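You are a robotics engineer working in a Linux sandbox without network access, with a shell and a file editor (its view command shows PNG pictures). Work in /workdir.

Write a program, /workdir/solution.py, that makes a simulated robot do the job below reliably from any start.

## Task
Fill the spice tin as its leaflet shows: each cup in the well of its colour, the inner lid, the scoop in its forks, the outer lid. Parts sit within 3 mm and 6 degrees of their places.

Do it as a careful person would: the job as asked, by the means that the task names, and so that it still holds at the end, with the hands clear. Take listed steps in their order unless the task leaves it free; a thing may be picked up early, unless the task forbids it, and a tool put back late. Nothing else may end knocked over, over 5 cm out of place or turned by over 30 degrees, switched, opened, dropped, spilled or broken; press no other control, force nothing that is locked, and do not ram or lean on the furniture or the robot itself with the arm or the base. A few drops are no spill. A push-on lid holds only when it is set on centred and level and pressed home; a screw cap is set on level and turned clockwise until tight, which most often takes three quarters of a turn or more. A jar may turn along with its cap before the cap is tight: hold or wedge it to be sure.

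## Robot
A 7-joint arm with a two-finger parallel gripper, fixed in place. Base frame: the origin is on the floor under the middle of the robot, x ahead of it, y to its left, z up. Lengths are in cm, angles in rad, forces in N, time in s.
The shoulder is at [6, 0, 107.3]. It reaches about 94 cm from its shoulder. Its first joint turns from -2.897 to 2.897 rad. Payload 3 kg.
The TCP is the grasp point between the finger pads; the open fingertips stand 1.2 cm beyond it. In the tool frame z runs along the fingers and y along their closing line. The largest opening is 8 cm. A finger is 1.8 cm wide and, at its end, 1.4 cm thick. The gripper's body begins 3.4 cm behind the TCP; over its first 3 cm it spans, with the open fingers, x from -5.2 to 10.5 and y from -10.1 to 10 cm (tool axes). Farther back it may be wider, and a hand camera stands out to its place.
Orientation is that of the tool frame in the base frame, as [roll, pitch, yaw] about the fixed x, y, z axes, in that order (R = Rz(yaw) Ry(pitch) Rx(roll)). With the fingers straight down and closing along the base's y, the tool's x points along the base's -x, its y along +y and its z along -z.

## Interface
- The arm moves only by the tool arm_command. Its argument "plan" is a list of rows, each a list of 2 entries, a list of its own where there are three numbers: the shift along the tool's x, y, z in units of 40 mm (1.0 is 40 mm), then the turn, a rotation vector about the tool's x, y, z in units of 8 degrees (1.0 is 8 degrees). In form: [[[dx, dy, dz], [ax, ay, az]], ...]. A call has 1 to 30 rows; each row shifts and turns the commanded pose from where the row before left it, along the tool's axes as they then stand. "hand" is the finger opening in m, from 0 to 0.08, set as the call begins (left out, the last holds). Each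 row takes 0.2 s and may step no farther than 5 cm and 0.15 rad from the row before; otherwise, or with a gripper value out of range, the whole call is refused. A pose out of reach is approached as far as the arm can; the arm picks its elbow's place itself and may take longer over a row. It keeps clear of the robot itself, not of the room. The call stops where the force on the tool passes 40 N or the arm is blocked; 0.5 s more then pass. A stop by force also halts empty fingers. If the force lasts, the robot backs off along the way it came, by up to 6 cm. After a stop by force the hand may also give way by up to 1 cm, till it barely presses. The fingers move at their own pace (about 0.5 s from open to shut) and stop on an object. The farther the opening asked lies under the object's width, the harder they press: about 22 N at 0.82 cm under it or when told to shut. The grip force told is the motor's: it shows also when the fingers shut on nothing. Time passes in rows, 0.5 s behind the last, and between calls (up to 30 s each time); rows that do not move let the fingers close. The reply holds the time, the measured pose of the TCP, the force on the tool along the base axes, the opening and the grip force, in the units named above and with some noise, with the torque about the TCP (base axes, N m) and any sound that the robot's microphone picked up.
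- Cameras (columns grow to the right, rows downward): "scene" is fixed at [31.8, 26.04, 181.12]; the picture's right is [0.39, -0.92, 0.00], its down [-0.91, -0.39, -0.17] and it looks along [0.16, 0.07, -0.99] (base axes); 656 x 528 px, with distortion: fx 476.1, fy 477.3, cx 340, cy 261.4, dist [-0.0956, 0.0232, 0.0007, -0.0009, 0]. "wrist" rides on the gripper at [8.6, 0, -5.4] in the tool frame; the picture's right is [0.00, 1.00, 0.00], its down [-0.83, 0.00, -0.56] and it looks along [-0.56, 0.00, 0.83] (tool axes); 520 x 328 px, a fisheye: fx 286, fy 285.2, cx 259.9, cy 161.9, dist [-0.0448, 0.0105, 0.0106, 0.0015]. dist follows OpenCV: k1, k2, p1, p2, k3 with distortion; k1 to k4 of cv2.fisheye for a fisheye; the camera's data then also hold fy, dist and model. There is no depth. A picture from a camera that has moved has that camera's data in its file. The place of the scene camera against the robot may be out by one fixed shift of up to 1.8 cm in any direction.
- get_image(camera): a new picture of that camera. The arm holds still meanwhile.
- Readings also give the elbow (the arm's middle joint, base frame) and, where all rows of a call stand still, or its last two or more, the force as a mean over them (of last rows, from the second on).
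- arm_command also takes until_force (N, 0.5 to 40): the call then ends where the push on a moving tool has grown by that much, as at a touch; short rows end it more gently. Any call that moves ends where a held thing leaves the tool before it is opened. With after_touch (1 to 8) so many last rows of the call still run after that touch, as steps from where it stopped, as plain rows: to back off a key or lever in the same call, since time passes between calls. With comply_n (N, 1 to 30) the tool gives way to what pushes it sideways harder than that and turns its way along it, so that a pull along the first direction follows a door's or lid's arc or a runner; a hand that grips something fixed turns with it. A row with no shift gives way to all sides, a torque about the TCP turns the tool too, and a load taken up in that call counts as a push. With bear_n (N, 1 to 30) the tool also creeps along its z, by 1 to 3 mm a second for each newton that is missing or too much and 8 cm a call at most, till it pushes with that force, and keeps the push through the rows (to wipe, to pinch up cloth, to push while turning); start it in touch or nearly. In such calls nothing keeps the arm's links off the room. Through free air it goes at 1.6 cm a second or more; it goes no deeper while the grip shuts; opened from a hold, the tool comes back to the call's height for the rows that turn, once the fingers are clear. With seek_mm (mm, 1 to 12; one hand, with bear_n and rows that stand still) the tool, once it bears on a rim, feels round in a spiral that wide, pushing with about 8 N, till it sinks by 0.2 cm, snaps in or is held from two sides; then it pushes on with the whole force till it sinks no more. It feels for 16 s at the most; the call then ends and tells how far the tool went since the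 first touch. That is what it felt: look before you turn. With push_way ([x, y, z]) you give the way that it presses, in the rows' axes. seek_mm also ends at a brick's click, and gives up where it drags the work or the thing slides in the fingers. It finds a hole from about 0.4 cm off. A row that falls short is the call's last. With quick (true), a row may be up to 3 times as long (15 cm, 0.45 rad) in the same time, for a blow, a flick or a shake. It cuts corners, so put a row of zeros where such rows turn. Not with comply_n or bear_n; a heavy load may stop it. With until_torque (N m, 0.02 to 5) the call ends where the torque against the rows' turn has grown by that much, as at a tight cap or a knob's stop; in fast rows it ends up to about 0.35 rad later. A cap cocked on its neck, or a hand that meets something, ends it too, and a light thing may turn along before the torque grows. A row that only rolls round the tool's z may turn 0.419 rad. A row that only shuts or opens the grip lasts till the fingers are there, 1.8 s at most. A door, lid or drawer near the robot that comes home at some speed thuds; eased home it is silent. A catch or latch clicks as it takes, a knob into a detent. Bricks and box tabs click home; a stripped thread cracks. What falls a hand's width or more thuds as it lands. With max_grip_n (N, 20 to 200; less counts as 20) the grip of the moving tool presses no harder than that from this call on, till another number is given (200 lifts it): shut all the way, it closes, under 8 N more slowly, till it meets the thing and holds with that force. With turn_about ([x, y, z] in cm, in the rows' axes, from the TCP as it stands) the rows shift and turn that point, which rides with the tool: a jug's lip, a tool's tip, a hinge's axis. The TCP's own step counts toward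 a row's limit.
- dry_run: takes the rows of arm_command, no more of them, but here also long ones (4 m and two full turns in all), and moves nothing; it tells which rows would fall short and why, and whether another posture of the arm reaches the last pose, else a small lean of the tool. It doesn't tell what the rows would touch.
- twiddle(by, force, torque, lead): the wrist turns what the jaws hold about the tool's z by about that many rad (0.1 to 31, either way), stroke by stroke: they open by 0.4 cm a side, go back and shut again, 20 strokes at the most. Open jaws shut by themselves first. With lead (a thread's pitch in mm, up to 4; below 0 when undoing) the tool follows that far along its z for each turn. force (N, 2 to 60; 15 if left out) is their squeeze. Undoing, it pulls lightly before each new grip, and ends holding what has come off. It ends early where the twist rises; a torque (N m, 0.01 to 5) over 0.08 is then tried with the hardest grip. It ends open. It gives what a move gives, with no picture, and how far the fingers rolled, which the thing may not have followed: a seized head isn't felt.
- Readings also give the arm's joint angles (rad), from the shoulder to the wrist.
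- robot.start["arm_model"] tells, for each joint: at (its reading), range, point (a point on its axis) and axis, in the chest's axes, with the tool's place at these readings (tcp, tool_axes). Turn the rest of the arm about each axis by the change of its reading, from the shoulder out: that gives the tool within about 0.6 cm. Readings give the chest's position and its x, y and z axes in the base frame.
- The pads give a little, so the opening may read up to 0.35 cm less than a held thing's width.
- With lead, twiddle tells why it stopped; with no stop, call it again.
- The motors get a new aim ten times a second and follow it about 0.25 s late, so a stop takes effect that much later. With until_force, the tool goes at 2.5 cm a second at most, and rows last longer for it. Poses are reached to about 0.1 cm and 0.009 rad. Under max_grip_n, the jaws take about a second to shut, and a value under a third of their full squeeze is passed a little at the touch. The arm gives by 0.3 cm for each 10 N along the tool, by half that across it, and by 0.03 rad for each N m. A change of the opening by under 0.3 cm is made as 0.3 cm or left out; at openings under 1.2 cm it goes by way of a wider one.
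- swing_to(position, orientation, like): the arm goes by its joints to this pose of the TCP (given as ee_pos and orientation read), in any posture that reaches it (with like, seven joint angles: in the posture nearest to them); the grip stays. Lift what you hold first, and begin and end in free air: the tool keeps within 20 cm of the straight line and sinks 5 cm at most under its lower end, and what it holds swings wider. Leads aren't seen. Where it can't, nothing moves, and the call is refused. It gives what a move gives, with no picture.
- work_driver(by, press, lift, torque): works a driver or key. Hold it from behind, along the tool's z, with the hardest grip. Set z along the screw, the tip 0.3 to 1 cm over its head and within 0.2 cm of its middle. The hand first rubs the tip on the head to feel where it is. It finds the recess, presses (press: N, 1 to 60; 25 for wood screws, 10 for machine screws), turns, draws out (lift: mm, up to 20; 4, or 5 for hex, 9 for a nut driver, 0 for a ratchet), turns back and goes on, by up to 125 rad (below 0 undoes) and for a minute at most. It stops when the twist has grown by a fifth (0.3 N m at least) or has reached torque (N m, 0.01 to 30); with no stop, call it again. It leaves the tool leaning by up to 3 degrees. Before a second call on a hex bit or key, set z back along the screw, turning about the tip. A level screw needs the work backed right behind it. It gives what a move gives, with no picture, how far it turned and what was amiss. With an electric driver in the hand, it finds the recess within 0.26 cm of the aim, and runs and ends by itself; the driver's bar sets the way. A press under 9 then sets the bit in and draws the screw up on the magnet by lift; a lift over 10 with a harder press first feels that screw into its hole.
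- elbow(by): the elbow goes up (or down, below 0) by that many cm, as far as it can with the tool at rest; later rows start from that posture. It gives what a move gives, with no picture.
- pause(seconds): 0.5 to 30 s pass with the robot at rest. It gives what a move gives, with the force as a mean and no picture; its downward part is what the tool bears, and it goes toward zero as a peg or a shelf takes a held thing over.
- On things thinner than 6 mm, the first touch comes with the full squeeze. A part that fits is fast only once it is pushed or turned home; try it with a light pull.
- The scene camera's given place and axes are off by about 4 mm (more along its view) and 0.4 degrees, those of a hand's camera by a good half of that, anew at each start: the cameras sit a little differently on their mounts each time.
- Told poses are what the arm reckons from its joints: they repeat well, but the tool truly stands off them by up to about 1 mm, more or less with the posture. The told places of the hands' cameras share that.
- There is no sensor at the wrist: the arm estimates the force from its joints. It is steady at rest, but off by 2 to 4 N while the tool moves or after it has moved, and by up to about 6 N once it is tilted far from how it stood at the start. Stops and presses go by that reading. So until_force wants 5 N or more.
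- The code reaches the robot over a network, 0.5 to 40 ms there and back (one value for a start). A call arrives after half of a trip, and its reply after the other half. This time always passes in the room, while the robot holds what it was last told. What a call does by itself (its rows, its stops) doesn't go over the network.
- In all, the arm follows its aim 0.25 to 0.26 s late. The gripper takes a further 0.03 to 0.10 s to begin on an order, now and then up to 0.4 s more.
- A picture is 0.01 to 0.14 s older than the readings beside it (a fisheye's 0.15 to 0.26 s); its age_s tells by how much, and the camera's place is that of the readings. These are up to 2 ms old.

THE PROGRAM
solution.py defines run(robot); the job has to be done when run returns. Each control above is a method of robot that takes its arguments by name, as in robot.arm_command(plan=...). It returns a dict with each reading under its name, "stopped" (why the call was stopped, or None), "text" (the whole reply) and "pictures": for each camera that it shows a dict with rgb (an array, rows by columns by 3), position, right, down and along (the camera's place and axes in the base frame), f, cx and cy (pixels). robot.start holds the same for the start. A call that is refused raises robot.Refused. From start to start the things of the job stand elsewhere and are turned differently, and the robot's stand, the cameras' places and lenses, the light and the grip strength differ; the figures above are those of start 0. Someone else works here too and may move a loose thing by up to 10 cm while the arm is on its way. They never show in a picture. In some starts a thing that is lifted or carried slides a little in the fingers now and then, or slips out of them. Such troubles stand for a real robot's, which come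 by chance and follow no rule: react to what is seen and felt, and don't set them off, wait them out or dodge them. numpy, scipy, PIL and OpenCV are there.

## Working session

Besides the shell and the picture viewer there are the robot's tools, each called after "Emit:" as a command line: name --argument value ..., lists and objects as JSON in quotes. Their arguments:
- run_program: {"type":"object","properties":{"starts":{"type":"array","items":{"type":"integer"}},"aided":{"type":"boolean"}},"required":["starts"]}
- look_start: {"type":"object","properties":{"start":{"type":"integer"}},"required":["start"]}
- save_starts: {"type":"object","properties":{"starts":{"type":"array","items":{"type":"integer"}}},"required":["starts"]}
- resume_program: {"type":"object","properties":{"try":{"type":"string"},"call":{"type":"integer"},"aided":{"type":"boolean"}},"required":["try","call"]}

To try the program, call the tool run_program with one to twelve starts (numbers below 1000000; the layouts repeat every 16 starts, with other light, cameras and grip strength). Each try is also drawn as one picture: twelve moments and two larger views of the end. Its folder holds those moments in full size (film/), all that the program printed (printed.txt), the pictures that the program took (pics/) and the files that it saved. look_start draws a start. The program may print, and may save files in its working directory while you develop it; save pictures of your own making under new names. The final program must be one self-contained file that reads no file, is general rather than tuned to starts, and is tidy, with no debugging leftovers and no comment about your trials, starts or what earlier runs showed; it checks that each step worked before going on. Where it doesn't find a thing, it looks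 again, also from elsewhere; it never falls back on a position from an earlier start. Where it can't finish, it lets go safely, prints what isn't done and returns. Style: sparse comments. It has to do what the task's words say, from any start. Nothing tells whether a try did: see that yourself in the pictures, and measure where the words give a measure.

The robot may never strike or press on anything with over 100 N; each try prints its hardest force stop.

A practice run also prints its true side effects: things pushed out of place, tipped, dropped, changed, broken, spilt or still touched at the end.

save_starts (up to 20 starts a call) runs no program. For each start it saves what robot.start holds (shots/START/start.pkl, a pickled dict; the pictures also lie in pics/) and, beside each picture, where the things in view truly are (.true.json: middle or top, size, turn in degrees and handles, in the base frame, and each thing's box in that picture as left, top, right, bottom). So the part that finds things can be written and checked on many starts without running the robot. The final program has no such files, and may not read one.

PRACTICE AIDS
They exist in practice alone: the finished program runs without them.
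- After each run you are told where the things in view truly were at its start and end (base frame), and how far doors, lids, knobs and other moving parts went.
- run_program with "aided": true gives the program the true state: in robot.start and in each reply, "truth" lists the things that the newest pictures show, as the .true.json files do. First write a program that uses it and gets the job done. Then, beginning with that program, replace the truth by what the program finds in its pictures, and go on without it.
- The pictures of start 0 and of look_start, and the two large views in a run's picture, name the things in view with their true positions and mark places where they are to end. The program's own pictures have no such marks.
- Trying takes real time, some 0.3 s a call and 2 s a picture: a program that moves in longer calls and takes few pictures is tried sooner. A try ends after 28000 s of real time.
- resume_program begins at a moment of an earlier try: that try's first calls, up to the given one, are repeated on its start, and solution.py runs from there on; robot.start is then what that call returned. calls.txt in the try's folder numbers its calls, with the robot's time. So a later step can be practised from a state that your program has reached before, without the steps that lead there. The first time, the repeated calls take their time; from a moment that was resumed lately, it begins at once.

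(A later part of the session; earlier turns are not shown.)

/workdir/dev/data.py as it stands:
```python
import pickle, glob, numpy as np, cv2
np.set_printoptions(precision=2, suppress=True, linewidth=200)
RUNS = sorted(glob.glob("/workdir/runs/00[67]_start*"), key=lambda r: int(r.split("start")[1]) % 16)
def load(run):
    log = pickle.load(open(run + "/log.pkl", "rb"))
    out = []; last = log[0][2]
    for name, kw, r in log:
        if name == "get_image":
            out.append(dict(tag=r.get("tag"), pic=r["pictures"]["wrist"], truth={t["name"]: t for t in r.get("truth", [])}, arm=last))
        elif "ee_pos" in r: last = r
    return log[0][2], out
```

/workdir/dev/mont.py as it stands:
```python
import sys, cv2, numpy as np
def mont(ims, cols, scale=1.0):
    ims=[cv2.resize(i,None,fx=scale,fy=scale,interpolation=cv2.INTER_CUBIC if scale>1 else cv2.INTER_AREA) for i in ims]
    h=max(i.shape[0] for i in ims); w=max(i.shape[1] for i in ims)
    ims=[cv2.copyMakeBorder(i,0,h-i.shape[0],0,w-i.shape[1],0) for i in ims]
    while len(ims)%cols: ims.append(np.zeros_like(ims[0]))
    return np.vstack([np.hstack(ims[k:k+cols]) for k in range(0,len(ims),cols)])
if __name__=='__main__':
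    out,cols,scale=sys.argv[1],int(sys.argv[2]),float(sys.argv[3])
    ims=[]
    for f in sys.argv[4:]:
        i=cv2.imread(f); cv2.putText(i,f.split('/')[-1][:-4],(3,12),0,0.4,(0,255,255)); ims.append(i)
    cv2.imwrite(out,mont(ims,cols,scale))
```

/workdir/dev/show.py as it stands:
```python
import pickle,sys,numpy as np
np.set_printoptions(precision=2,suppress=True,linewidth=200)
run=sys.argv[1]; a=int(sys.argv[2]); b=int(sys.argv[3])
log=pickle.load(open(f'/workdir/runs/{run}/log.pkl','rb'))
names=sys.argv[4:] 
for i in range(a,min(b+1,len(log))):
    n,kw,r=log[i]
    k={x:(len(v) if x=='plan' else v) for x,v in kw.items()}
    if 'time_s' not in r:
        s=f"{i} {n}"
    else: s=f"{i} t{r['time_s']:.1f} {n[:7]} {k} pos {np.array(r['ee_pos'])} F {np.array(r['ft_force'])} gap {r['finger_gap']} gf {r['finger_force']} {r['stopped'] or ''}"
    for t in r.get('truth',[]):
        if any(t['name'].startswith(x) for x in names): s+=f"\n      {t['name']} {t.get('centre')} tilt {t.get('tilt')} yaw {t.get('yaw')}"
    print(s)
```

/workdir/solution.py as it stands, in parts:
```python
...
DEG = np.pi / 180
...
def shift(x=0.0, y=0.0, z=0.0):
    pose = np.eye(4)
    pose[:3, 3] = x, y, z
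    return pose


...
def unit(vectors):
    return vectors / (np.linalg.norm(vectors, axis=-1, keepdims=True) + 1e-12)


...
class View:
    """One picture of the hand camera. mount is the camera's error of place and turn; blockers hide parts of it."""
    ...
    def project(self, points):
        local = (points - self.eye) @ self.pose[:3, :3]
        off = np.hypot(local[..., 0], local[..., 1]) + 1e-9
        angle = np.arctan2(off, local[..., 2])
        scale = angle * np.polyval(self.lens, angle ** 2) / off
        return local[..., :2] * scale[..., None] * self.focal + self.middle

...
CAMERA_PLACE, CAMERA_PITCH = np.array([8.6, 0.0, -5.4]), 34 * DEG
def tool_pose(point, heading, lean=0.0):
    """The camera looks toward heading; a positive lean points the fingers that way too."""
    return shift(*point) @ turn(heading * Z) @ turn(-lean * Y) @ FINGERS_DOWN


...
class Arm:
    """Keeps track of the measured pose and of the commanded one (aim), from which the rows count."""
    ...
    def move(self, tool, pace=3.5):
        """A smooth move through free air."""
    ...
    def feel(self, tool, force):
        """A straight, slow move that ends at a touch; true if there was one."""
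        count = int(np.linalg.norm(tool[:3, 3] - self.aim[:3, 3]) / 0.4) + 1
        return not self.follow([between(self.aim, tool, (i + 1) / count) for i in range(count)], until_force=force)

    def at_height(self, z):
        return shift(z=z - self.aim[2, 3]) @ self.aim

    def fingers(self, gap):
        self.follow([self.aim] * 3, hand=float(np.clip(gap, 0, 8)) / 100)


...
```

View /tmp/m.png

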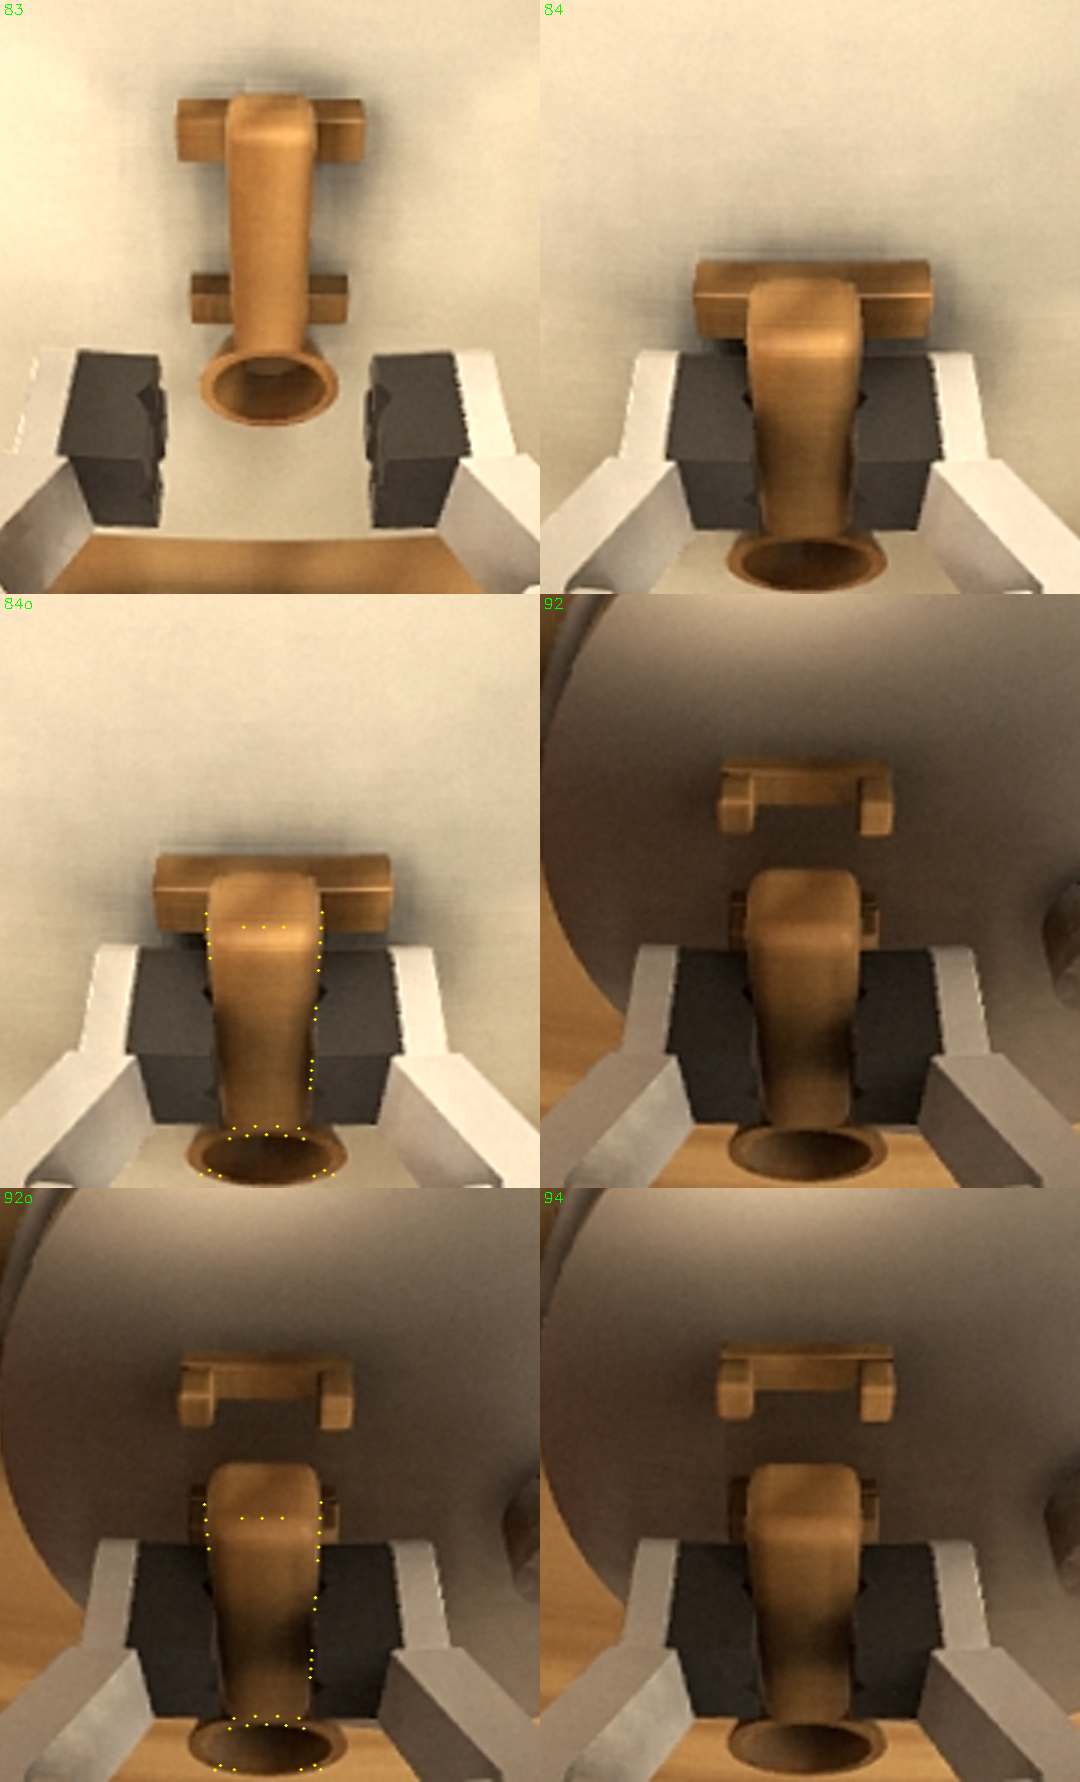

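```bash
cd /workdir/dev && grep -n "SOUND\|TROUBLE\|lower\|in place" ../runs/010_start6/debug.txt | cut -c1-170 | head -40; grep -n -A12 "inspect scoop" ../runs/010_start6/debug.txt | head -30 | cut -c1-180; python - <<'E'
import pickle
log=pickle.load(open('/workdir/runs/010_start0/log.pkl','rb'))
for i in (282,): print([t for t in log[i][2]['truth'] if 'scoop' in t['name'] or 'board' in t['name']])
for i in (273,283,285,290): print(i,[t['centre'] for t in log[i][2]['truth'] if 'board' in t['name']])
print([t for t in log[313][2]['truth'] if 'inner' in t['name']])
E
```

```text
10:[42 p16]   lower height -0.08 twist 6 stretch 50.9 off [-0.03  0.03] F [0.6, 0.2, 0.8]
13:[50 p18]   in place True [-0.02  0.04 -0.08] [  0.33  -1.83 -63.49]
16:[58 p21] TROUBLE in take the chilli cup has moved
24:[85 p29]   lower height -0.09 twist 20 stretch 56.2 off [ 0.04 -0.03] F [0.3, 0.1, 1.9]
27:[93 p31]   in place True [-0.09 -0.05 -0.04] [  1.83  -1.59 -63.48]
35:[115 p37]   lower height -0.01 twist -42 stretch 46.3 off [-0.05 -0.02] F [0.9, 1.1, 1.2]
38:[123 p39]   in place True [0.05 0.06 0.01] [ -1.63  -1.8  176.51]
46:[145 p45]   lower height -0.05 twist 87 stretch 50.1 off [ 0.08 -0.02] F [0.9, 1.1, 1.2]
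49:[153 p47]   in place True [ 0.03  0.04 -0.12] [ 0.85  0.47 56.58]
57:[173 p53]   lower height 0.01 twist 76 stretch 51.8 off [0.03 0.01] F [0.9, -0.3, 1.0]
60:[181 p55]   in place True [ 0.   -0.04 -0.01] [   0.85   -1.46 -123.6 ]
68:[201 p61]   lower height -0.07 twist 24 stretch 45.1 off [0.08 0.02] F [0.8, -0.2, 1.4]
71:[209 p63]   in place True [-0.03  0.1  -0.11] [  0.29   0.68 116.58]
79:[229 p69]   lower height -0.02 twist -35 stretch 55.5 off [-0.    0.01] F [0.7, 0.5, 1.3]
82:[237 p71]   in place True [ 0.05 -0.05 -0.06] [ 0.62 -0.86 -3.61]
91:[261 p78]   lower height -0.09 twist 83 stretch 50.1 off [ 0.04 -0.05] F [0.5, 0.9, 2.5]
93:[269 p80]   in place True [-0.05 -0.01 -0.04] [-0.14 -0.19  0.5 ]
99:[288 p85]   lower height 0.06 twist -109 stretch 61.1 off [0.06 0.1 ] F [1.8, 0.9, -0.2]
105:[312 p90]   lower height 0.10 twist -109 stretch 61.3 off [0.04 0.04] F [1.4, 0.1, 0.7]
113:[337 p96]   lower height 0.63 twist 28 stretch 51.5 off [ 0.05 -0.  ] F [0.9, -0.4, 0.7]
115:[343 p97]   lower height 0.04 twist -109 stretch 61.0 off [-0.01  0.05] F [0.2, 1.2, 0.7]
123:[369 p103]   lower height 0.70 twist 28 stretch 51.3 off [0.05 0.02] F [1.7, 0.9, -0.2]
125:[375 p104]   lower height 0.09 twist -109 stretch 61.3 off [-0.01  0.09] F [1.3, -0.1, 0.4]
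133:[400 p110] SOUND ['stopped in row 2: the force on the tool passed its limit at 40 N (the readings are from after the stop); the commanded pose is now the measured one
134:[400 p110]   lower height 0.77 twist 26 stretch 51.3 off [-0.01 -0.02] F [1.6, 0.7, -1.0]
136:[406 p111]   lower height 0.15 twist -109 stretch 61.1 off [-0.01  0.08] F [1.5, -0.6, 0.7]
144:[433 p117]   lower height 0.84 twist 28 stretch 50.1 off [ 0.01 -0.02] F [2.4, -0.9, 0.3]
148:[441 p119]   lower height 0.68 twist 27 stretch 51.3 off [0.01 0.03] F [0.9, 0.5, 0.5]
152:[449 p121]   lower height 0.80 twist 26 stretch 51.4 off [0.04 0.03] F [0.8, -0.4, -0.4]
154:[457 p122]   lower height 0.20 twist -108 stretch 60.9 off [-0.02 -0.01] F [1.1, 0.0, 1.9]
94:[273 p82] inspect scoop true [35.2, 62.5, 75.9] err [ 0.   -0.08 -0.  ] tilt 0.9/0 dyaw 1.2 score 0.71
95-[273 p82]   grasp scoop [-3.51  0.    0.8 ] lean 1 twist -108 stretch 61.0
96-[282 p84]   hand tool in part [-3.28  0.01  0.71] rot [0.   0.45 0.08] score 0.60 gap 1.10 true [35.2, 62.5, 76.0] err [-0.15  0.12 -0.04] tilt 0.6/0 dyaw 0.7
97-[283 p84]   took scoop gap 1.10 last look 0.59
98-[286 p85]   hand tool in part [-3.29  0.03  0.67] rot [0.02 0.38 0.08] score 0.61 gap 1.10 true [35.4, 62.3, 83.1] err [-0.24  0.1  -0.02] tilt 1.0/1 dyaw 0.7
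99-[288 p85]   lower height 0.06 twist -109 stretch 61.1 off [0.06 0.1 ] F [1.8, 0.9, -0.2]
100:[296 p87] inspect scoop true [35.4, 62.4, 75.9] err [ 0.01 -0.01 -0.02] tilt 1.0/0 dyaw 1.0 score 0.73
101-[296 p87]   grasp scoop [-3.51  0.    0.8 ] lean 1 twist -108 stretch 61.0
102-[305 p89]   hand tool in part [-3.27  0.04  0.69] rot [-0.03  0.75  0.49] score 0.65 gap 1.10 true [35.4, 62.4, 76.0] err [-0.21  0.09  0.03] tilt 0.9/0 dyaw -0.0
103-[306 p89]   took scoop gap 1.10 last look 0.63
104-[309 p90]   hand tool in part [-3.45  0.06  0.69] rot [-0.06 -0.67  0.55] score 0.65 gap 1.10 true [35.6, 62.3, 83.1] err [-0.1  -0.   -0.03] tilt 1.7/1 dyaw 0.4
105-[312 p90]   lower height 0.10 twist -109 stretch 61.3 off [0.04 0.04] F [1.4, 0.1, 0.7]
106:[320 p92] inspect scoop true [35.5, 62.4, 75.9] err [ 0.01 -0.01  0.  ] tilt 1.3/0 dyaw 1.5 score 0.75
107-[320 p92]   grasp scoop [-3.51  0.    0.8 ] lean 1 twist -108 stretch 61.0
108-[329 p94]   hand tool in part [-3.4   0.03  0.79] rot [-0.02 -0.68  0.14] score 0.64 gap 1.10 true [35.5, 62.4, 76.0] err [-0.04  0.03 -0.05] tilt 1.5/0 dyaw -0.2
109-[330 p94]   took scoop gap 1.10 last look 0.63
110-[332 p95]   hand tool in part [-3.21  0.03  0.81] rot [-0.06  1.21  0.24] score 0.59 gap 1.10 true [53.8, 37.2, 83.1] err [-0.13 -0.24 -0.02] tilt 1.9/2 dyaw -0.1
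111-[332 p95]   tin true [49.6, 39.2, 76.4] err [-0.03 -0.04 -0.04] tilt 0.3/0 dyaw 1.8 score 0.63
112-[334 p96]   hand tool in part [-3.1   0.07  0.72] rot [-0.1   0.82  0.47] score 0.63 gap 1.10 true [53.9, 37.4, 81.6] err [-0.09 -0.33  0.15] tilt 0.2/1 dyaw 0.5
113-[337 p96]   lower height 0.63 twist 28 stretch 51.5 off [ 0.05 -0.  ] F [0.9, -0.4, 0.7]
114-[341 p97]   hand tool in part [-3.19  0.04  0.79] rot [-0.12  0.57  0.21] score 0.62 gap 1.10 true [35.9, 62.2, 83.0] err [-0.22  0.13  0.02] tilt 1.2/1 dyaw 0.6
115-[343 p97]   lower height 0.04 twist -109 stretch 61.0 off [-0.01  0.05] F [0.2, 1.2, 0.7]
116:[351 p99] inspect scoop true [35.8, 62.3, 75.9] err [ 0.03 -0.07 -0.01] tilt 0.6/0 dyaw 1.0 score 0.71
117-[351 p99]   grasp scoop [-3.51  0.    0.8 ] lean 1 twist -108 stretch 61.3
118-[361 p101]   hand tool in part [-3.34  0.04  0.74] rot [ 0.01 -0.06  0.38] score 0.63 gap 1.10 true [35.8, 62.2, 76.0] err [-0.14  0.15 -0.01] tilt 0.2/0 dyaw 0.1
119-[362 p101]   took scoop gap 1.10 last look 0.60
120-[364 p102]   hand tool in part [-3.23  0.05  0.72] rot [0.02 0.48 0.42] score 0.53 gap 1.10 true [53.9, 37.4, 82.9] err [-0.12 -0.35  0.09] tilt 0.8/0 dyaw 0.0
121-[364 p102]   tin true [49.6, 39.2, 76.4] err [ 0.01 -0.01 -0.04] tilt 0.3/0 dyaw 1.8 score 0.59
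122-[366 p103]   hand tool in part [-3.21  0.05  0.66] rot [0.02 0.2  0.37] score 0.59 gap 1.10 true [54.0, 37.4, 81.5] err [-0.16 -0.3   0.17] tilt 0.1/0 dyaw 0.5
123-[369 p103]   lower height 0.70 twist 28 stretch 51.3 off [0.05 0.02] F [1.7, 0.9, -0.2]
[{'name': 'wooden spice scoop', 'centre': [34.3, 49.5, 75.9], 'size': [7.0, 2.4, 1.1], 'yaw': -44.0, 'tilt': 0, 'foot_top_z': [75.4, 76.5]}, {'name': 'spice board', 'centre': [36.9, 52.6, 74.7], 'size': [25.0, 34.0, 1.4], 'yaw': -44.0, 'tilt': 0, 'foot_top_z': [74.0, 75.4]}]
273 [[74.6, 11.0, 74.4], [36.9, 52.6, 74.7]]
283 [[36.9, 52.6, 74.7]]
285 [[37.0, 52.6, 74.7]]
290 [[37.0, 52.6, 74.7], [74.6, 11.0, 74.4]]
[{'name': 'inner lid', 'centre': [53.0, 28.9, 79.5], 'size': [17.5, 17.5, 2.4], 'yaw': 49.0, 'tilt': 0, 'foot_top_z': [78.2, 80.7]}]
```

```bash
cd /workdir/dev && python show.py 010_start0 304 334 wooden | cut -c1-150 | paste - - | sed 's/wooden spice scoop//; s/stopped in row/ST/' | cut -c1-220
```

```text
304 t542.3 arm_com {'plan': 4} pos [42.11 43.53 79.02] F [1.3 0.  1.2] gap 2.59 gf 0.1 	       [43.4, 43.7, 75.3] tilt 0 yaw 10.0
305 t544.4 arm_com {'plan': 8, 'until_force': 8} pos [42.16 43.46 76.16] F [-1.1 -1.3  3.5] gap 2.55 gf 0.1 	       [43.4, 43.7, 75.3] tilt 0 yaw 10.0
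306 t545.7 arm_com {'plan': 4} pos [42.16 43.46 76.16] F [-1.2 -1.2  3.1] gap 2.55 gf 0.1 	       [43.4, 43.7, 75.3] tilt 0 yaw 10.0
307 t547.0 arm_com {'plan': 3, 'hand': 0.0} pos [42.15 43.5  76.15] F [-1.1 -0.1  2.7] gap 1.12 gf 21.5 	       [43.4, 43.7, 75.3] tilt 0 yaw 11.0
308 get_image	       [43.4, 43.7, 75.3] tilt 0 yaw 11.0
309 t549.9 arm_com {'plan': 11} pos [42.21 43.47 83.79] F [-0.1  0.3 -0.9] gap 1.12 gf 21.9 	       [43.5, 43.7, 83.0] tilt 0 yaw 11.0
310 t554.0 arm_com {'plan': 18} pos [55.76 24.94 84.  ] F [-0.3  0.8  0.1] gap 1.12 gf 21.7 	       [56.6, 25.9, 83.2] tilt 1 yaw 50.0
311 get_image	       [56.6, 25.9, 83.2] tilt 1 yaw 50.0
312 t555.5 arm_com {'plan': 4} pos [55.92 25.04 82.54] F [ 0.5 -0.2  2.2] gap 1.12 gf 22.4 	       [56.7, 26.0, 81.7] tilt 1 yaw 50.0
313 get_image	       [56.7, 26.0, 81.7] tilt 1 yaw 50.0
314 t557.0 arm_com {'plan': 4} pos [55.99 25.06 81.91] F [ 0.2 -0.1  0.7] gap 1.12 gf 21.8 	       [56.8, 26.1, 81.1] tilt 1 yaw 50.0
315 t558.2 arm_com {'plan': 6, 'until_force': 6} pos [56.1  25.11 81.22] F [-1.1  0.   0.9] gap 1.12 gf 22.1 ST 4: the force on the tool c	       [56.9, 26.1, 80.4] tilt 1 yaw 50.0
316 t559.3 arm_com {'plan': 4, 'until_force': 9} pos [56.09 25.11 81.22] F [ 0.3 -0.1 -0.2] gap 1.12 gf 22.2 ST 3: the force on the tool c	       [56.9, 26.1, 80.4] tilt 1 yaw 50.0
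317 t561.2 arm_com {'plan': 7} pos [56.06 25.07 84.14] F [ 0.9 -0.3 -1.3] gap 1.12 gf 22.0 	       [56.8, 26.0, 83.3] tilt 1 yaw 50.0
318 t562.5 arm_com {'plan': 4} pos [56.01 25.15 83.85] F [0.1 0.6 0.8] gap 1.12 gf 22.0 	       [56.8, 26.1, 83.0] tilt 1 yaw 50.0
319 get_image	       [56.8, 26.1, 83.0] tilt 1 yaw 50.0
320 t564.0 arm_com {'plan': 4} pos [56.04 25.16 82.48] F [ 0.5 -0.4  0.4] gap 1.12 gf 22.2 	       [56.8, 26.1, 81.7] tilt 1 yaw 50.0
321 get_image	       [56.8, 26.1, 81.7] tilt 1 yaw 50.0
322 t565.4 arm_com {'plan': 4} pos [56.05 25.17 81.76] F [-0.3 -0.9  1.3] gap 1.12 gf 21.9 	       [56.8, 26.1, 81.0] tilt 1 yaw 50.0
323 t566.7 arm_com {'plan': 6, 'until_force': 6} pos [56.07 25.21 81.22] F [-0.1 -0.1 -0.1] gap 1.12 gf 22.3 ST 4: the force on the tool c	       [56.8, 26.2, 80.5] tilt 1 yaw 50.0
324 t567.8 arm_com {'plan': 4, 'until_force': 9} pos [56.07 25.21 81.19] F [-0.4  0.1  1.2] gap 1.12 gf 22.0 ST 3: the force on the tool c	       [56.8, 26.2, 80.4] tilt 1 yaw 50.0
325 t569.7 arm_com {'plan': 7} pos [56.04 25.12 84.2 ] F [-0.5  1.1 -1.5] gap 1.12 gf 21.1 	       [56.8, 26.1, 83.4] tilt 1 yaw 51.0
326 t571.2 arm_com {'plan': 5} pos [56.02 25.17 87.21] F [ 0.7 -1.2 -1.8] gap 1.12 gf 22.3 	       [56.8, 26.1, 86.4] tilt 1 yaw 51.0
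327 t575.3 arm_com {'plan': 18} pos [42.4  43.58 83.81] F [ 1.5 -1.  -0.1] gap 1.12 gf 22.1 	       [43.7, 43.7, 83.1] tilt 1 yaw 10.0
328 get_image	       [43.7, 43.7, 83.1] tilt 1 yaw 10.0
329 t577.2 arm_com {'plan': 6} pos [42.29 43.52 77.34] F [1.2 0.5 0.8] gap 1.12 gf 22.3 	       [43.6, 43.7, 76.6] tilt 1 yaw 9.0
330 t578.5 arm_com {'plan': 4} pos [42.29 43.65 77.35] F [0.8 0.3 1.1] gap 1.12 gf 22.7 	       [43.5, 43.8, 76.6] tilt 1 yaw 9.0
331 t579.8 arm_com {'plan': 4} pos [42.31 43.55 77.37] F [1.3 0.2 1.2] gap 1.12 gf 22.0 	       [43.6, 43.7, 76.6] tilt 1 yaw 9.0
332 t581.4 arm_com {'plan': 6, 'until_force': 6} pos [42.33 43.6  76.16] F [-0.1  0.9  1.7] gap 1.12 gf 21.9 ST 5: the force on the tool c	       [43.6, 43.8, 75.4] tilt 1 yaw 9.0
333 t582.7 arm_com {'plan': 3, 'hand': 0.02} pos [42.33 43.61 76.17] F [ 0.  -0.5  0.3] gap 2.03 gf 0.0 	       [43.6, 43.8, 75.3] tilt 0 yaw 9.0
334 t584.6 arm_com {'plan': 7, 'until_force': 10} pos [42.31 43.54 78.66] F [ 1.1 -0.6 -0.9] gap 2.03 gf 0.1 	       [43.6, 43.7, 75.3] tilt 0 yaw 9.0
```

```bash
cd /workdir && ls *.png dev/*.png /tmp/*.png 2>/dev/null | head -60; cat dev/s1.py | head -30; ls runs
```

```text
/tmp/a.png
/tmp/b.png
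/tmp/c.png
/tmp/f.png
/tmp/m.png
/tmp/m0.png
/tmp/m1.png
/tmp/m2.png
/tmp/m3.png
/tmp/w.png
from data import *
from mont import mont
st, sh = load(RUNS[0])
print(RUNS[0], [s["tag"] for s in sh])
print(sh[8]["truth"])
ims=[s["pic"]["rgb"][...,::-1] for s in sh]
cv2.imwrite("/tmp/a.png", mont(ims[4:16],3,1.0))
cv2.imwrite("/tmp/b.png", mont(ims[16:],4,0.9))
002_start4
003_start0
004_start14
005_start14
006_start10
006_start15
006_start4
006_start6
007_start16
007_start17
007_start18
007_start19
007_start21
007_start23
007_start24
007_start25
007_start27
007_start28
007_start29
007_start30
008_start0
009_start6
010_start0
010_start6
```

```bash
cd /workdir && ls runs/003_start0/pics runs/002_start4/pics | grep png | tr '\n' ' '; python dev/mont.py /tmp/m.png 3 1.0 $(ls runs/003_start0/pics/*wrist.png | tail -12)
```

```text
000_scene.png 000_wrist.png 000_scene.png 000_wrist.png 002_wrist.png 005_wrist.png 007_wrist.png 009_wrist.png 012_wrist.png 014_wrist.png 016_wrist.png 019_wrist.png 021_wrist.png 023_wrist.png 026_wrist.png 028_wrist.png 030_wrist.png 033_wrist.png 035_wrist.png 038_wrist.png 040_wrist.png 042_wrist.png 044_wrist.png 047_wrist.png 049_wrist.png 050_scene.png 
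```

View /tmp/m.png

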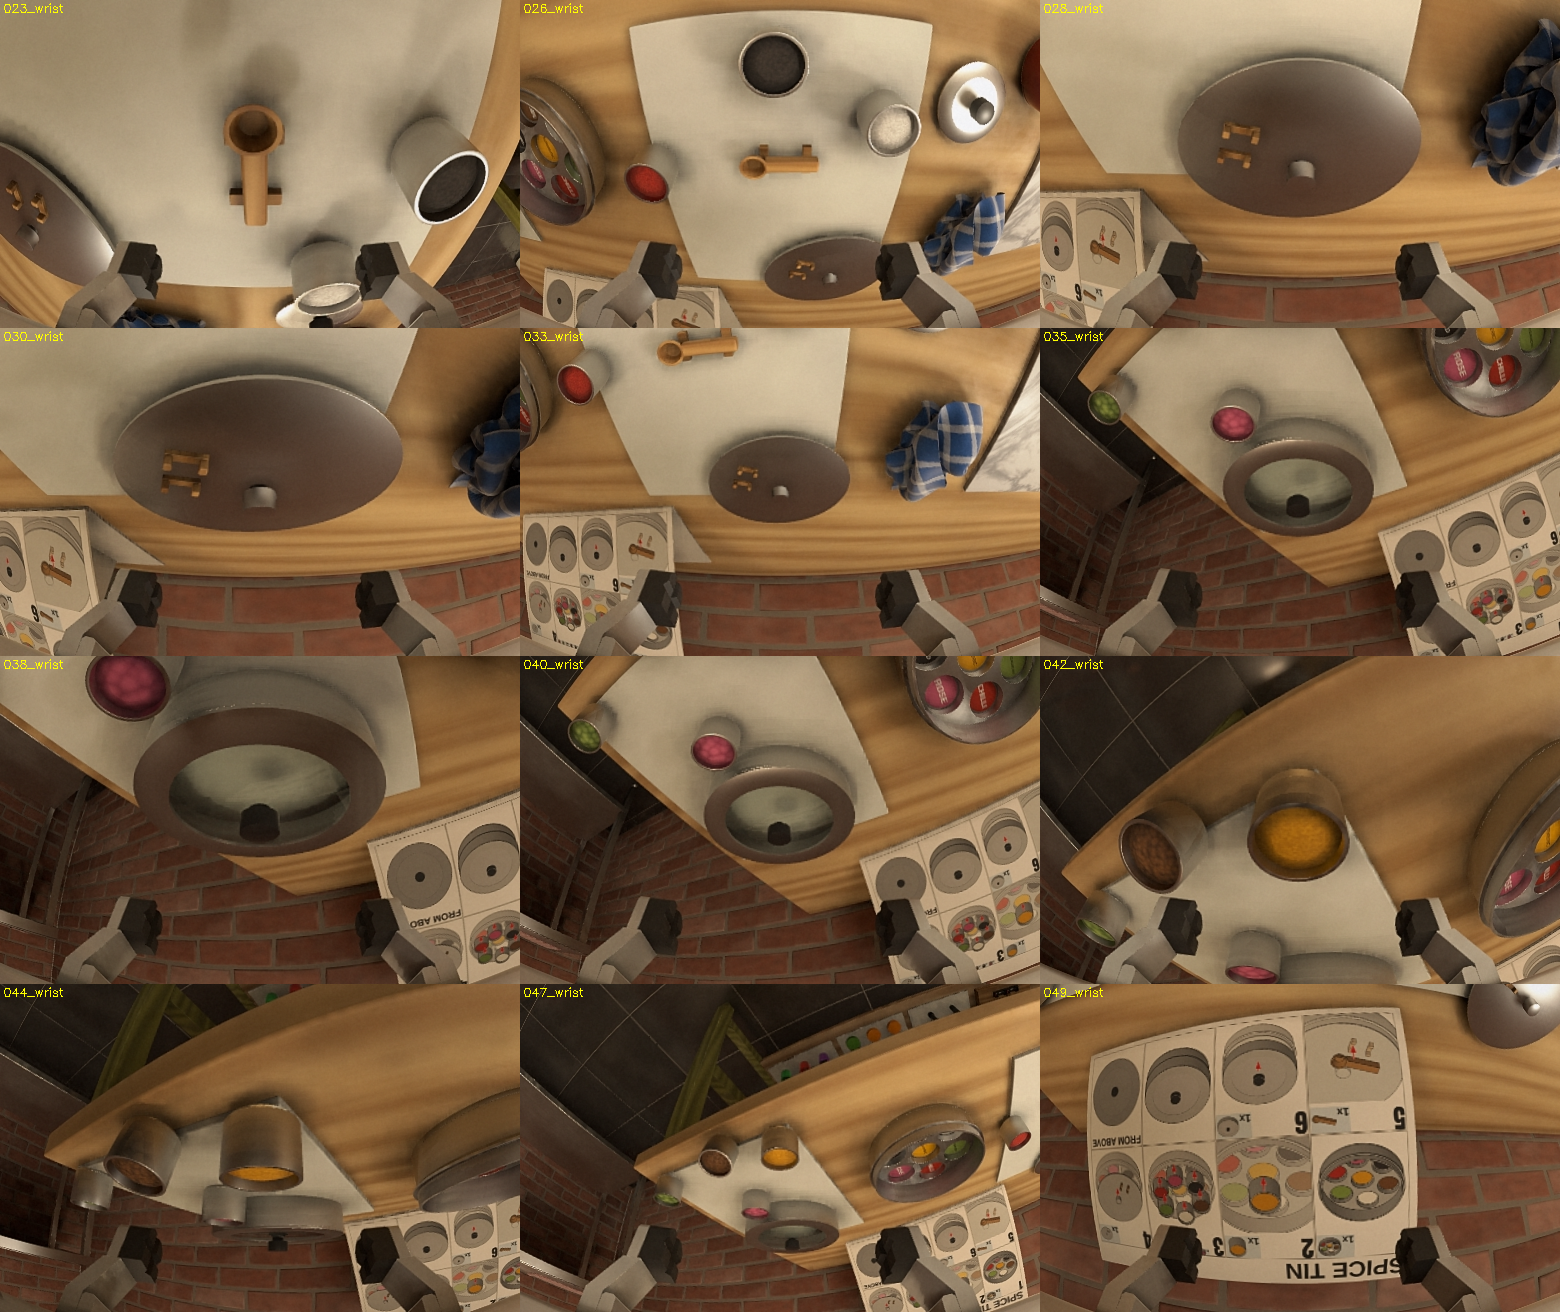

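```bash
cd /workdir && ls runs/004_start14/pics runs/005_start14/pics | grep png | tr '\n' ' '; python dev/mont.py /tmp/m.png 5 0.6 $(ls runs/005_start14/pics/*wrist.png runs/004_start14/pics/*wrist.png| tail -30)
```

```text
000_scene.png 000_wrist.png 003_wrist.png 007_wrist.png 010_wrist.png 014_wrist.png 017_wrist.png 021_wrist.png 024_wrist.png 028_wrist.png 031_wrist.png 035_wrist.png 038_wrist.png 043_wrist.png 047_wrist.png 050_wrist.png 054_wrist.png 057_wrist.png 061_wrist.png 064_wrist.png 068_wrist.png 072_wrist.png 075_wrist.png 079_wrist.png 084_wrist.png 087_wrist.png 090_wrist.png 094_wrist.png 097_wrist.png 101_wrist.png 104_wrist.png 109_wrist.png 113_wrist.png 116_wrist.png 120_wrist.png 123_wrist.png 127_wrist.png 000_scene.png 000_wrist.png 037_wrist.png 040_wrist.png 043_wrist.png 047_wrist.png 051_wrist.png 055_wrist.png 058_wrist.png 060_wrist.png 064_wrist.png 068_wrist.png 071_wrist.png 073_wrist.png 075_wrist.png 
```

View /tmp/m.png

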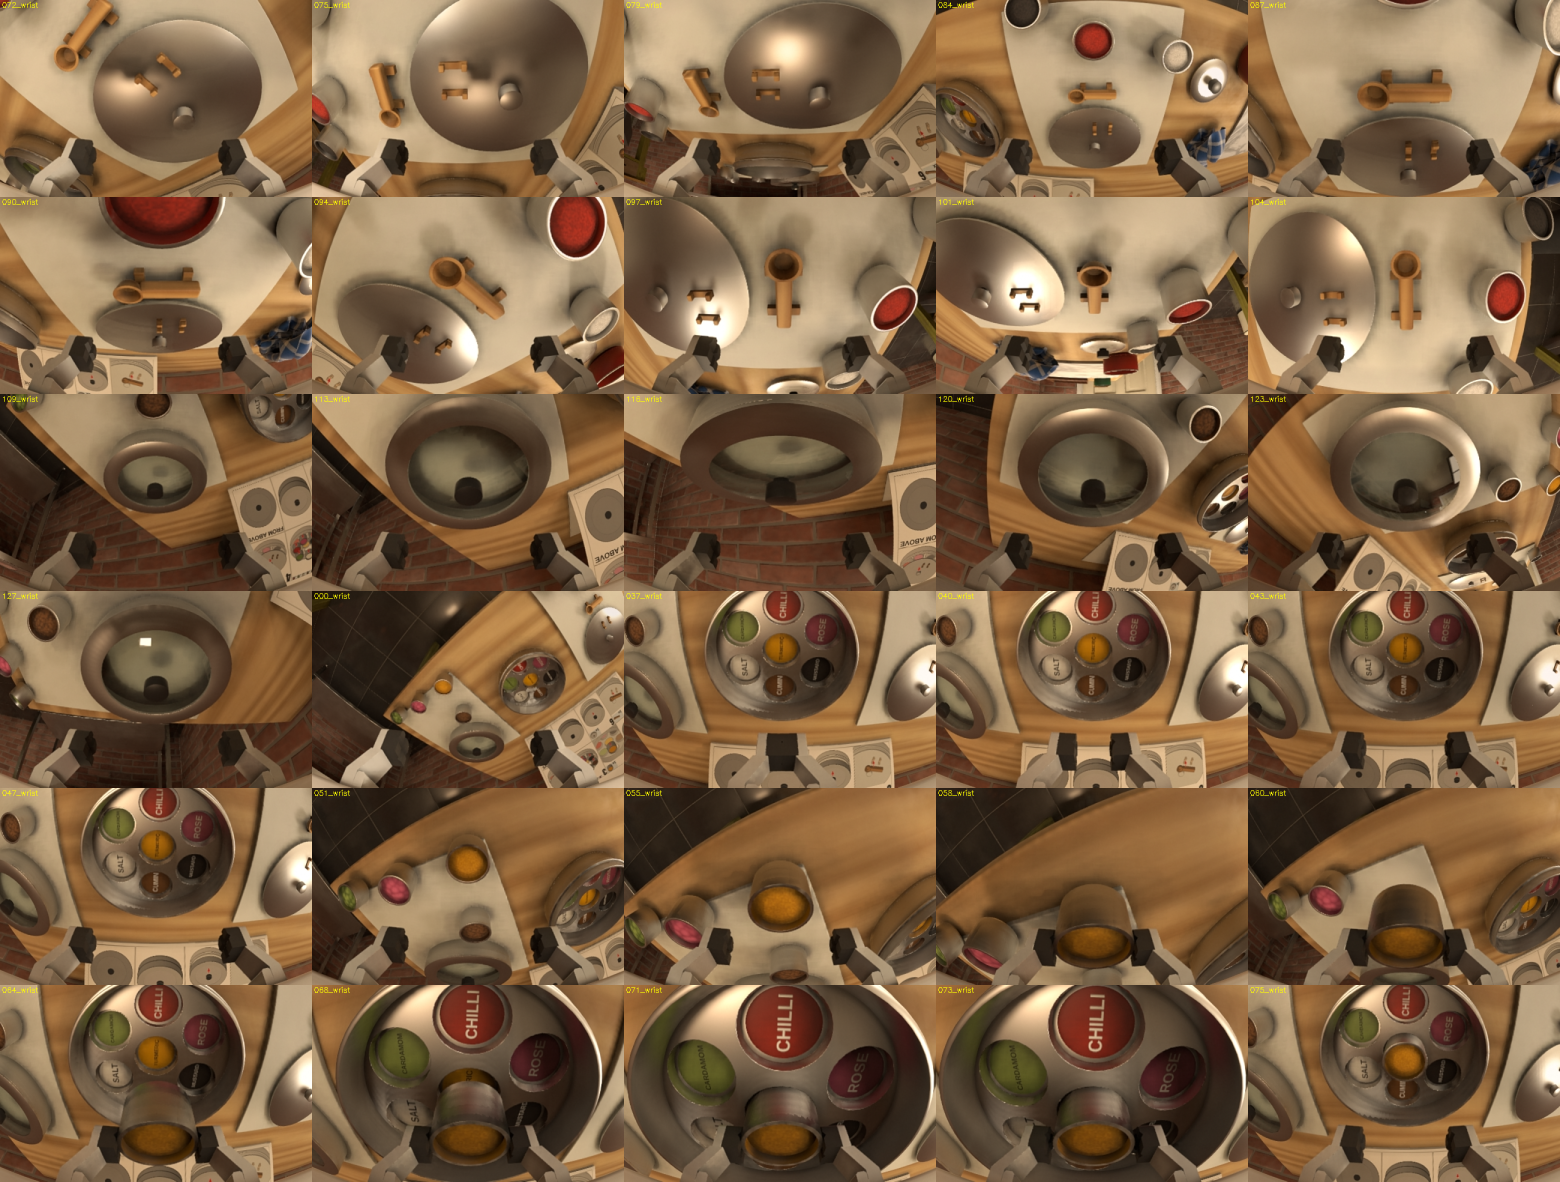

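```bash
cd /workdir/dev && python - <<'E'
import pickle
log=pickle.load(open('/workdir/runs/010_start0/log.pkl','rb'))
for n,k,r in log:
    L=[t for t in r.get('truth',[]) if 'leaflet' in t['name']]
    if L: print(L); break
E
cat ../runs/003_start0/pics/049_wrist.json | head -c 700
```

```text
[{'name': 'spice tin leaflet', 'centre': [80.5, 54.4, 87.3], 'size': [42.0, 19.3, 26.5], 'yaw': -39.0, 'tilt': 0, 'foot_top_z': [74.0, 100.5]}]
{"position": [54.77, 40.71, 102.0], "right": [-0.7097, 0.7045, 0.0008], "down": [0.3515, 0.3533, 0.8669], "along": [0.6105, 0.6155, -0.4984], "f": 286.0, "cx": 259.9, "cy": 161.9, "fy": 285.2, "dist": [-0.0448, 0.0105, 0.0106, 0.0015], "model": "fisheye", "age_s": 0.193}
```

```bash
cd /workdir/dev && cat > x_leaf.py <<'E'

def run(robot):
    import pickle
    np.set_printoptions(precision=2, suppress=True, linewidth=220)
    arm = Arm(robot)
    h = 51 * DEG
    out, left = np.array([np.cos(h), np.sin(h), 0]), np.array([-np.sin(h), np.cos(h), 0])
    foot = np.array([80.5, 54.4, 74.0]) - 9.65 * out
    up = unit(9.65 * out + 26.5 * Z)
    pics = []
    arm.move(tool_pose([45, 35, 100], h))
    for l, u, d in [(15, 6.5, 20), (15, 6.5, 14), (14, 7, 14), (5, 6.5, 15), (-15, 18, 17), (15, 18, 17)]:
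        target = foot + l * left + u * up
        eye = target - d * (np.sin(60 * DEG) * out - np.cos(60 * DEG) * Z)
        arm.move(tool_pose(eye, h, 60 * DEG - CAMERA_PITCH) @ shift(*-CAMERA_PLACE))
        pics.append(robot.get_image(camera="wrist")["pictures"]["wrist"])
    pickle.dump(pics, open("leaf.pkl", "wb"))
    arm.move(tool_pose([50, 40, 100], h))
    for gap in (0, 2.6):
        arm.move(tool_pose([40, 27, 82], h)); arm.fingers(gap)
        arm.move(tool_pose([40, 27, 76.5], h))
        for f in (6, 12):
            arm.feel(arm.at_height(74.3), f)
            print(gap, f, arm.pose[:3, 3], robot.pause(seconds=0.5)["ft_force"])
    arm.move(tool_pose([40, 27, 90], h))
E
cat p0_*.py p4_*.py x_leaf.py > ../solution.py
```

```text
(no output)
```

Emit:
run_program --starts '[0]' --aided true

```text
start 0: the program crashed; ended at 16 s after 10 calls; force stops 0; side effects: none; picture: runs/011_start0/film.png
truly, at the start (base frame, cm): round spice tin middle [53.0, 28.9, 76.4], turned 51.0 degrees; turmeric cup middle [55.9, 7.4, 76.6], turned 87.0 degrees; chilli cup middle [43.2, 41.5, 76.6], turned -26.0 degrees; cardamom cup middle [71.1, -7.4, 76.6], turned -116.0 degrees; salt cup middle [24.8, 52.4, 76.6], turned -107.0 degrees; cumin cup middle [59.6, 0.2, 76.3], turned 156.0 degrees; mustard seed cup middle [27.9, 42.5, 76.6], turned -57.0 degrees; rose petal cup middle [70.9, 7.3, 76.6], turned -45.0 degrees; inner lid middle [42.9, 67.6, 75.9], turned 25.0 degrees; wooden spice scoop middle [34.3, 49.5, 75.9], turned -44.0 degrees; outer lid middle [79.8, 16.2, 77.7], turned -45.0 degrees; tiffin lid middle [16.4, 58.5, 75.4], turned 135.0 degrees; red tiffin tin middle [5.4, 62.3, 76.3], turned -45.0 degrees
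truly, at the end (base frame, cm): round spice tin middle [53.0, 28.9, 76.4], turned 51.0 degrees; turmeric cup middle [55.9, 7.4, 76.6], turned 87.0 degrees; chilli cup middle [43.2, 41.5, 76.6], turned -26.0 degrees; cardamom cup middle [71.1, -7.4, 76.6], turned -116.0 degrees; salt cup middle [24.8, 52.4, 76.6], turned -107.0 degrees; cumin cup middle [59.6, 0.2, 76.3], turned 156.0 degrees; mustard seed cup middle [27.9, 42.5, 76.6], turned -57.0 degrees; rose petal cup middle [70.9, 7.3, 76.6], turned -45.0 degrees; inner lid middle [42.9, 67.6, 75.9], turned 25.0 degrees; wooden spice scoop middle [34.3, 49.5, 75.9], turned -44.0 degrees; outer lid middle [79.8, 16.2, 77.7], turned -45.0 degrees; spice tin leaflet middle [80.5, 54.4, 87.3], turned -39.0 degrees; spice board middle [74.6, 11.0, 74.4], turned -45.0 degrees
Traceback (most recent call last):
  File "solution.py", line 220, in run
    arm.move(tool_pose(eye, h, 60 * DEG - CAMERA_PITCH) @ shift(*-CAMERA_PLACE))
    ~~~~~~~~^^^^^^^^^^^^^^^^^^^^^^^^^^^^^^^^^^^^^^^^^^^^^^^^^^^^^^^^^^^^^^^^^^^^
  File "solution.py", line 187, in move
    raise Trouble("a move fell short")
<run_path>.Trouble: a move fell short
```

```bash
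cd /workdir/dev && cat > t24.py <<'E'
from lib import *
import json
h = 51 * DEG
out, left = np.array([np.cos(h), np.sin(h), 0]), np.array([-np.sin(h), np.cos(h), 0])
foot = np.array([80.5, 54.4, 74.0]) - 9.65 * out
up = unit(9.65 * out + 26.5 * Z)
fs=sorted(glob.glob('/workdir/runs/011_start0/pics/*wrist.png'))[1:]
ims=[]
for f,(l0,l1) in zip(fs[1:],[(21,10),(21,10),(11,-1)]):
    p=json.load(open(f[:-3]+'json')); p['rgb']=cv2.imread(f)
    v=View(p,np.array([0.06,-0.31,0.07,*np.array([-0.19,0.14,-0.08])*DEG]),[])
    L,U=np.meshgrid(np.arange(l0,l1,-1/70),np.arange(12.5,0.5,-1/70))
    P=foot+L[...,None]*left+U[...,None]*up
    ims.append(cv2.remap(p['rgb'],v.project(P).astype(np.float32),None,cv2.INTER_CUBIC))
cv2.imwrite('/tmp/m.png',np.clip(mont(ims[::2],2)*1.4,0,255).astype(np.uint8))
E
python t24.py; sed -i 's/for l, u, d in \[.*\]:/for l, u, d in []:/' x_leaf.py; cat p0_*.py p4_*.py x_leaf.py > ../solution.py
```

```text
(no output)
```

View /tmp/m.png

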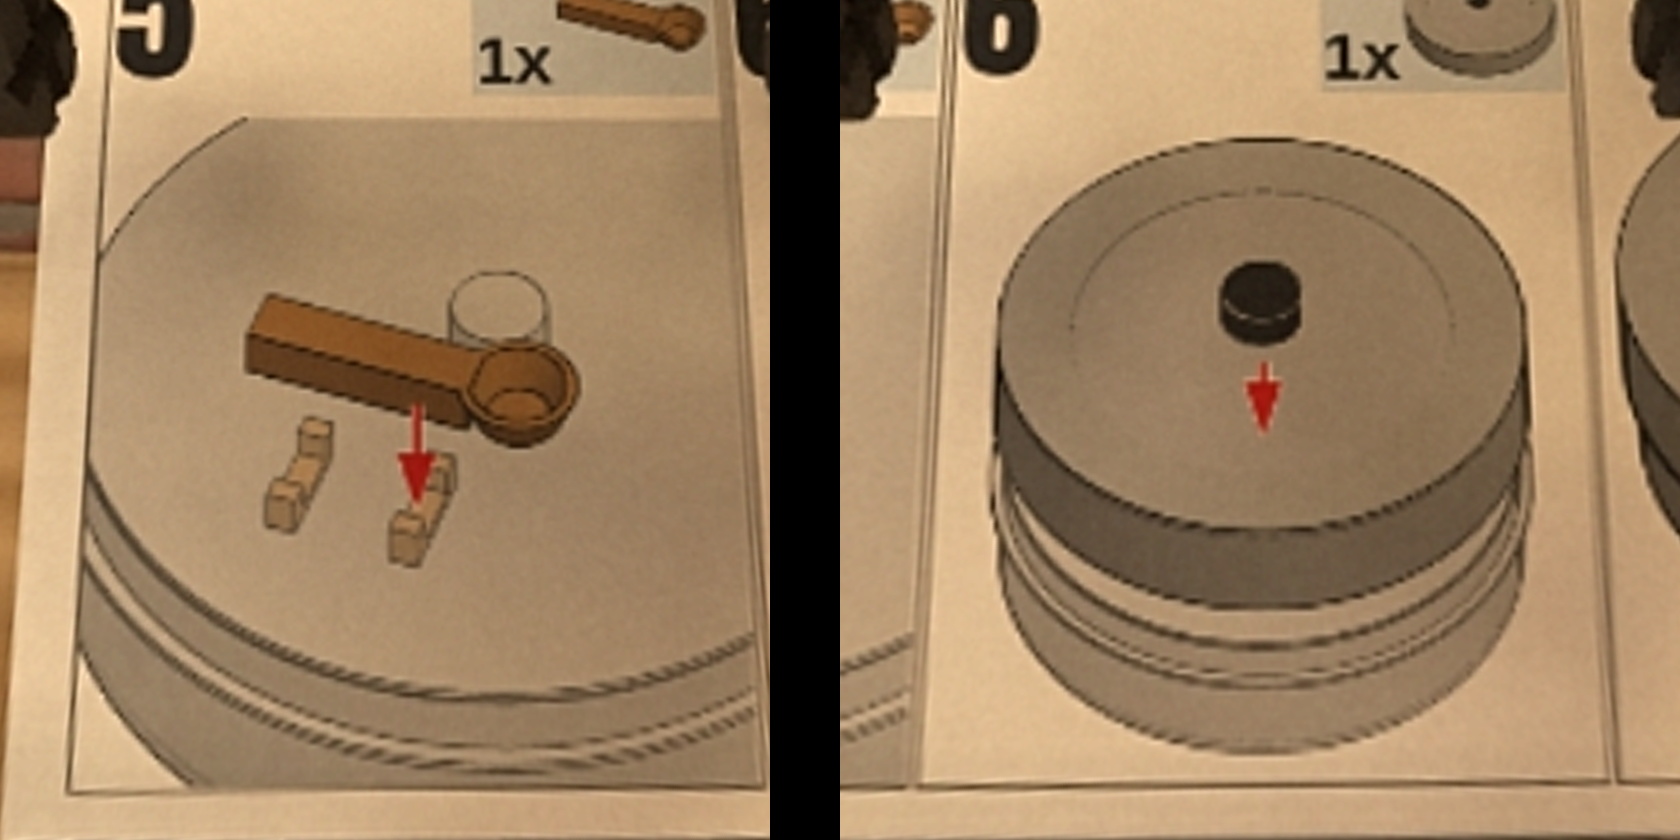

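Emit:
run_program --starts '[0]' --aided true

```text
start 0: the program ran to its end; ended at 30 s after 17 calls; force stops 0; side effects: none; picture: runs/012_start0/film.png
truly, at the start (base frame, cm): round spice tin middle [53.0, 28.9, 76.4], turned 51.0 degrees; turmeric cup middle [55.9, 7.4, 76.6], turned 87.0 degrees; chilli cup middle [43.2, 41.5, 76.6], turned -26.0 degrees; cardamom cup middle [71.1, -7.4, 76.6], turned -116.0 degrees; salt cup middle [24.8, 52.4, 76.6], turned -107.0 degrees; cumin cup middle [59.6, 0.2, 76.3], turned 156.0 degrees; mustard seed cup middle [27.9, 42.5, 76.6], turned -57.0 degrees; rose petal cup middle [70.9, 7.3, 76.6], turned -45.0 degrees; inner lid middle [42.9, 67.6, 75.9], turned 25.0 degrees; wooden spice scoop middle [34.3, 49.5, 75.9], turned -44.0 degrees; outer lid middle [79.8, 16.2, 77.7], turned -45.0 degrees; tiffin lid middle [16.4, 58.5, 75.4], turned 135.0 degrees; red tiffin tin middle [5.4, 62.3, 76.3], turned -45.0 degrees
truly, at the end (base frame, cm): round spice tin middle [53.1, 28.9, 76.4], turned 51.0 degrees; turmeric cup middle [55.9, 7.4, 76.6], turned 87.0 degrees; chilli cup middle [43.2, 41.5, 76.6], turned -26.0 degrees; cardamom cup middle [71.1, -7.4, 76.6], turned -116.0 degrees; salt cup middle [24.8, 52.4, 76.6], turned -107.0 degrees; cumin cup middle [59.6, 0.2, 76.3], turned 156.0 degrees; mustard seed cup middle [27.9, 42.5, 76.6], turned -57.0 degrees; rose petal cup middle [70.9, 7.3, 76.6], turned -45.0 degrees; inner lid middle [42.9, 67.6, 75.9], turned 25.0 degrees; wooden spice scoop middle [34.3, 49.5, 75.9], turned -44.0 degrees; outer lid middle [79.8, 16.2, 77.7], turned -45.0 degrees; spice board middle [36.9, 52.6, 74.7], turned -44.0 degrees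; spice board middle [74.6, 11.0, 74.4], turned -45.0 degrees; tiffin lid middle [16.4, 58.5, 75.4], turned 135.0 degrees
0 6 [40.07 27.   75.43] [-0.5, 0.2, 2.8]
0 12 [40.14 26.97 75.37] [0.5, 0.0, 1.1]
2.6 6 [40.   27.08 75.57] [-1.1, 0.6, 0.6]
2.6 12 [40.02 27.06 75.45] [-0.5, 0.5, 2.6]
```

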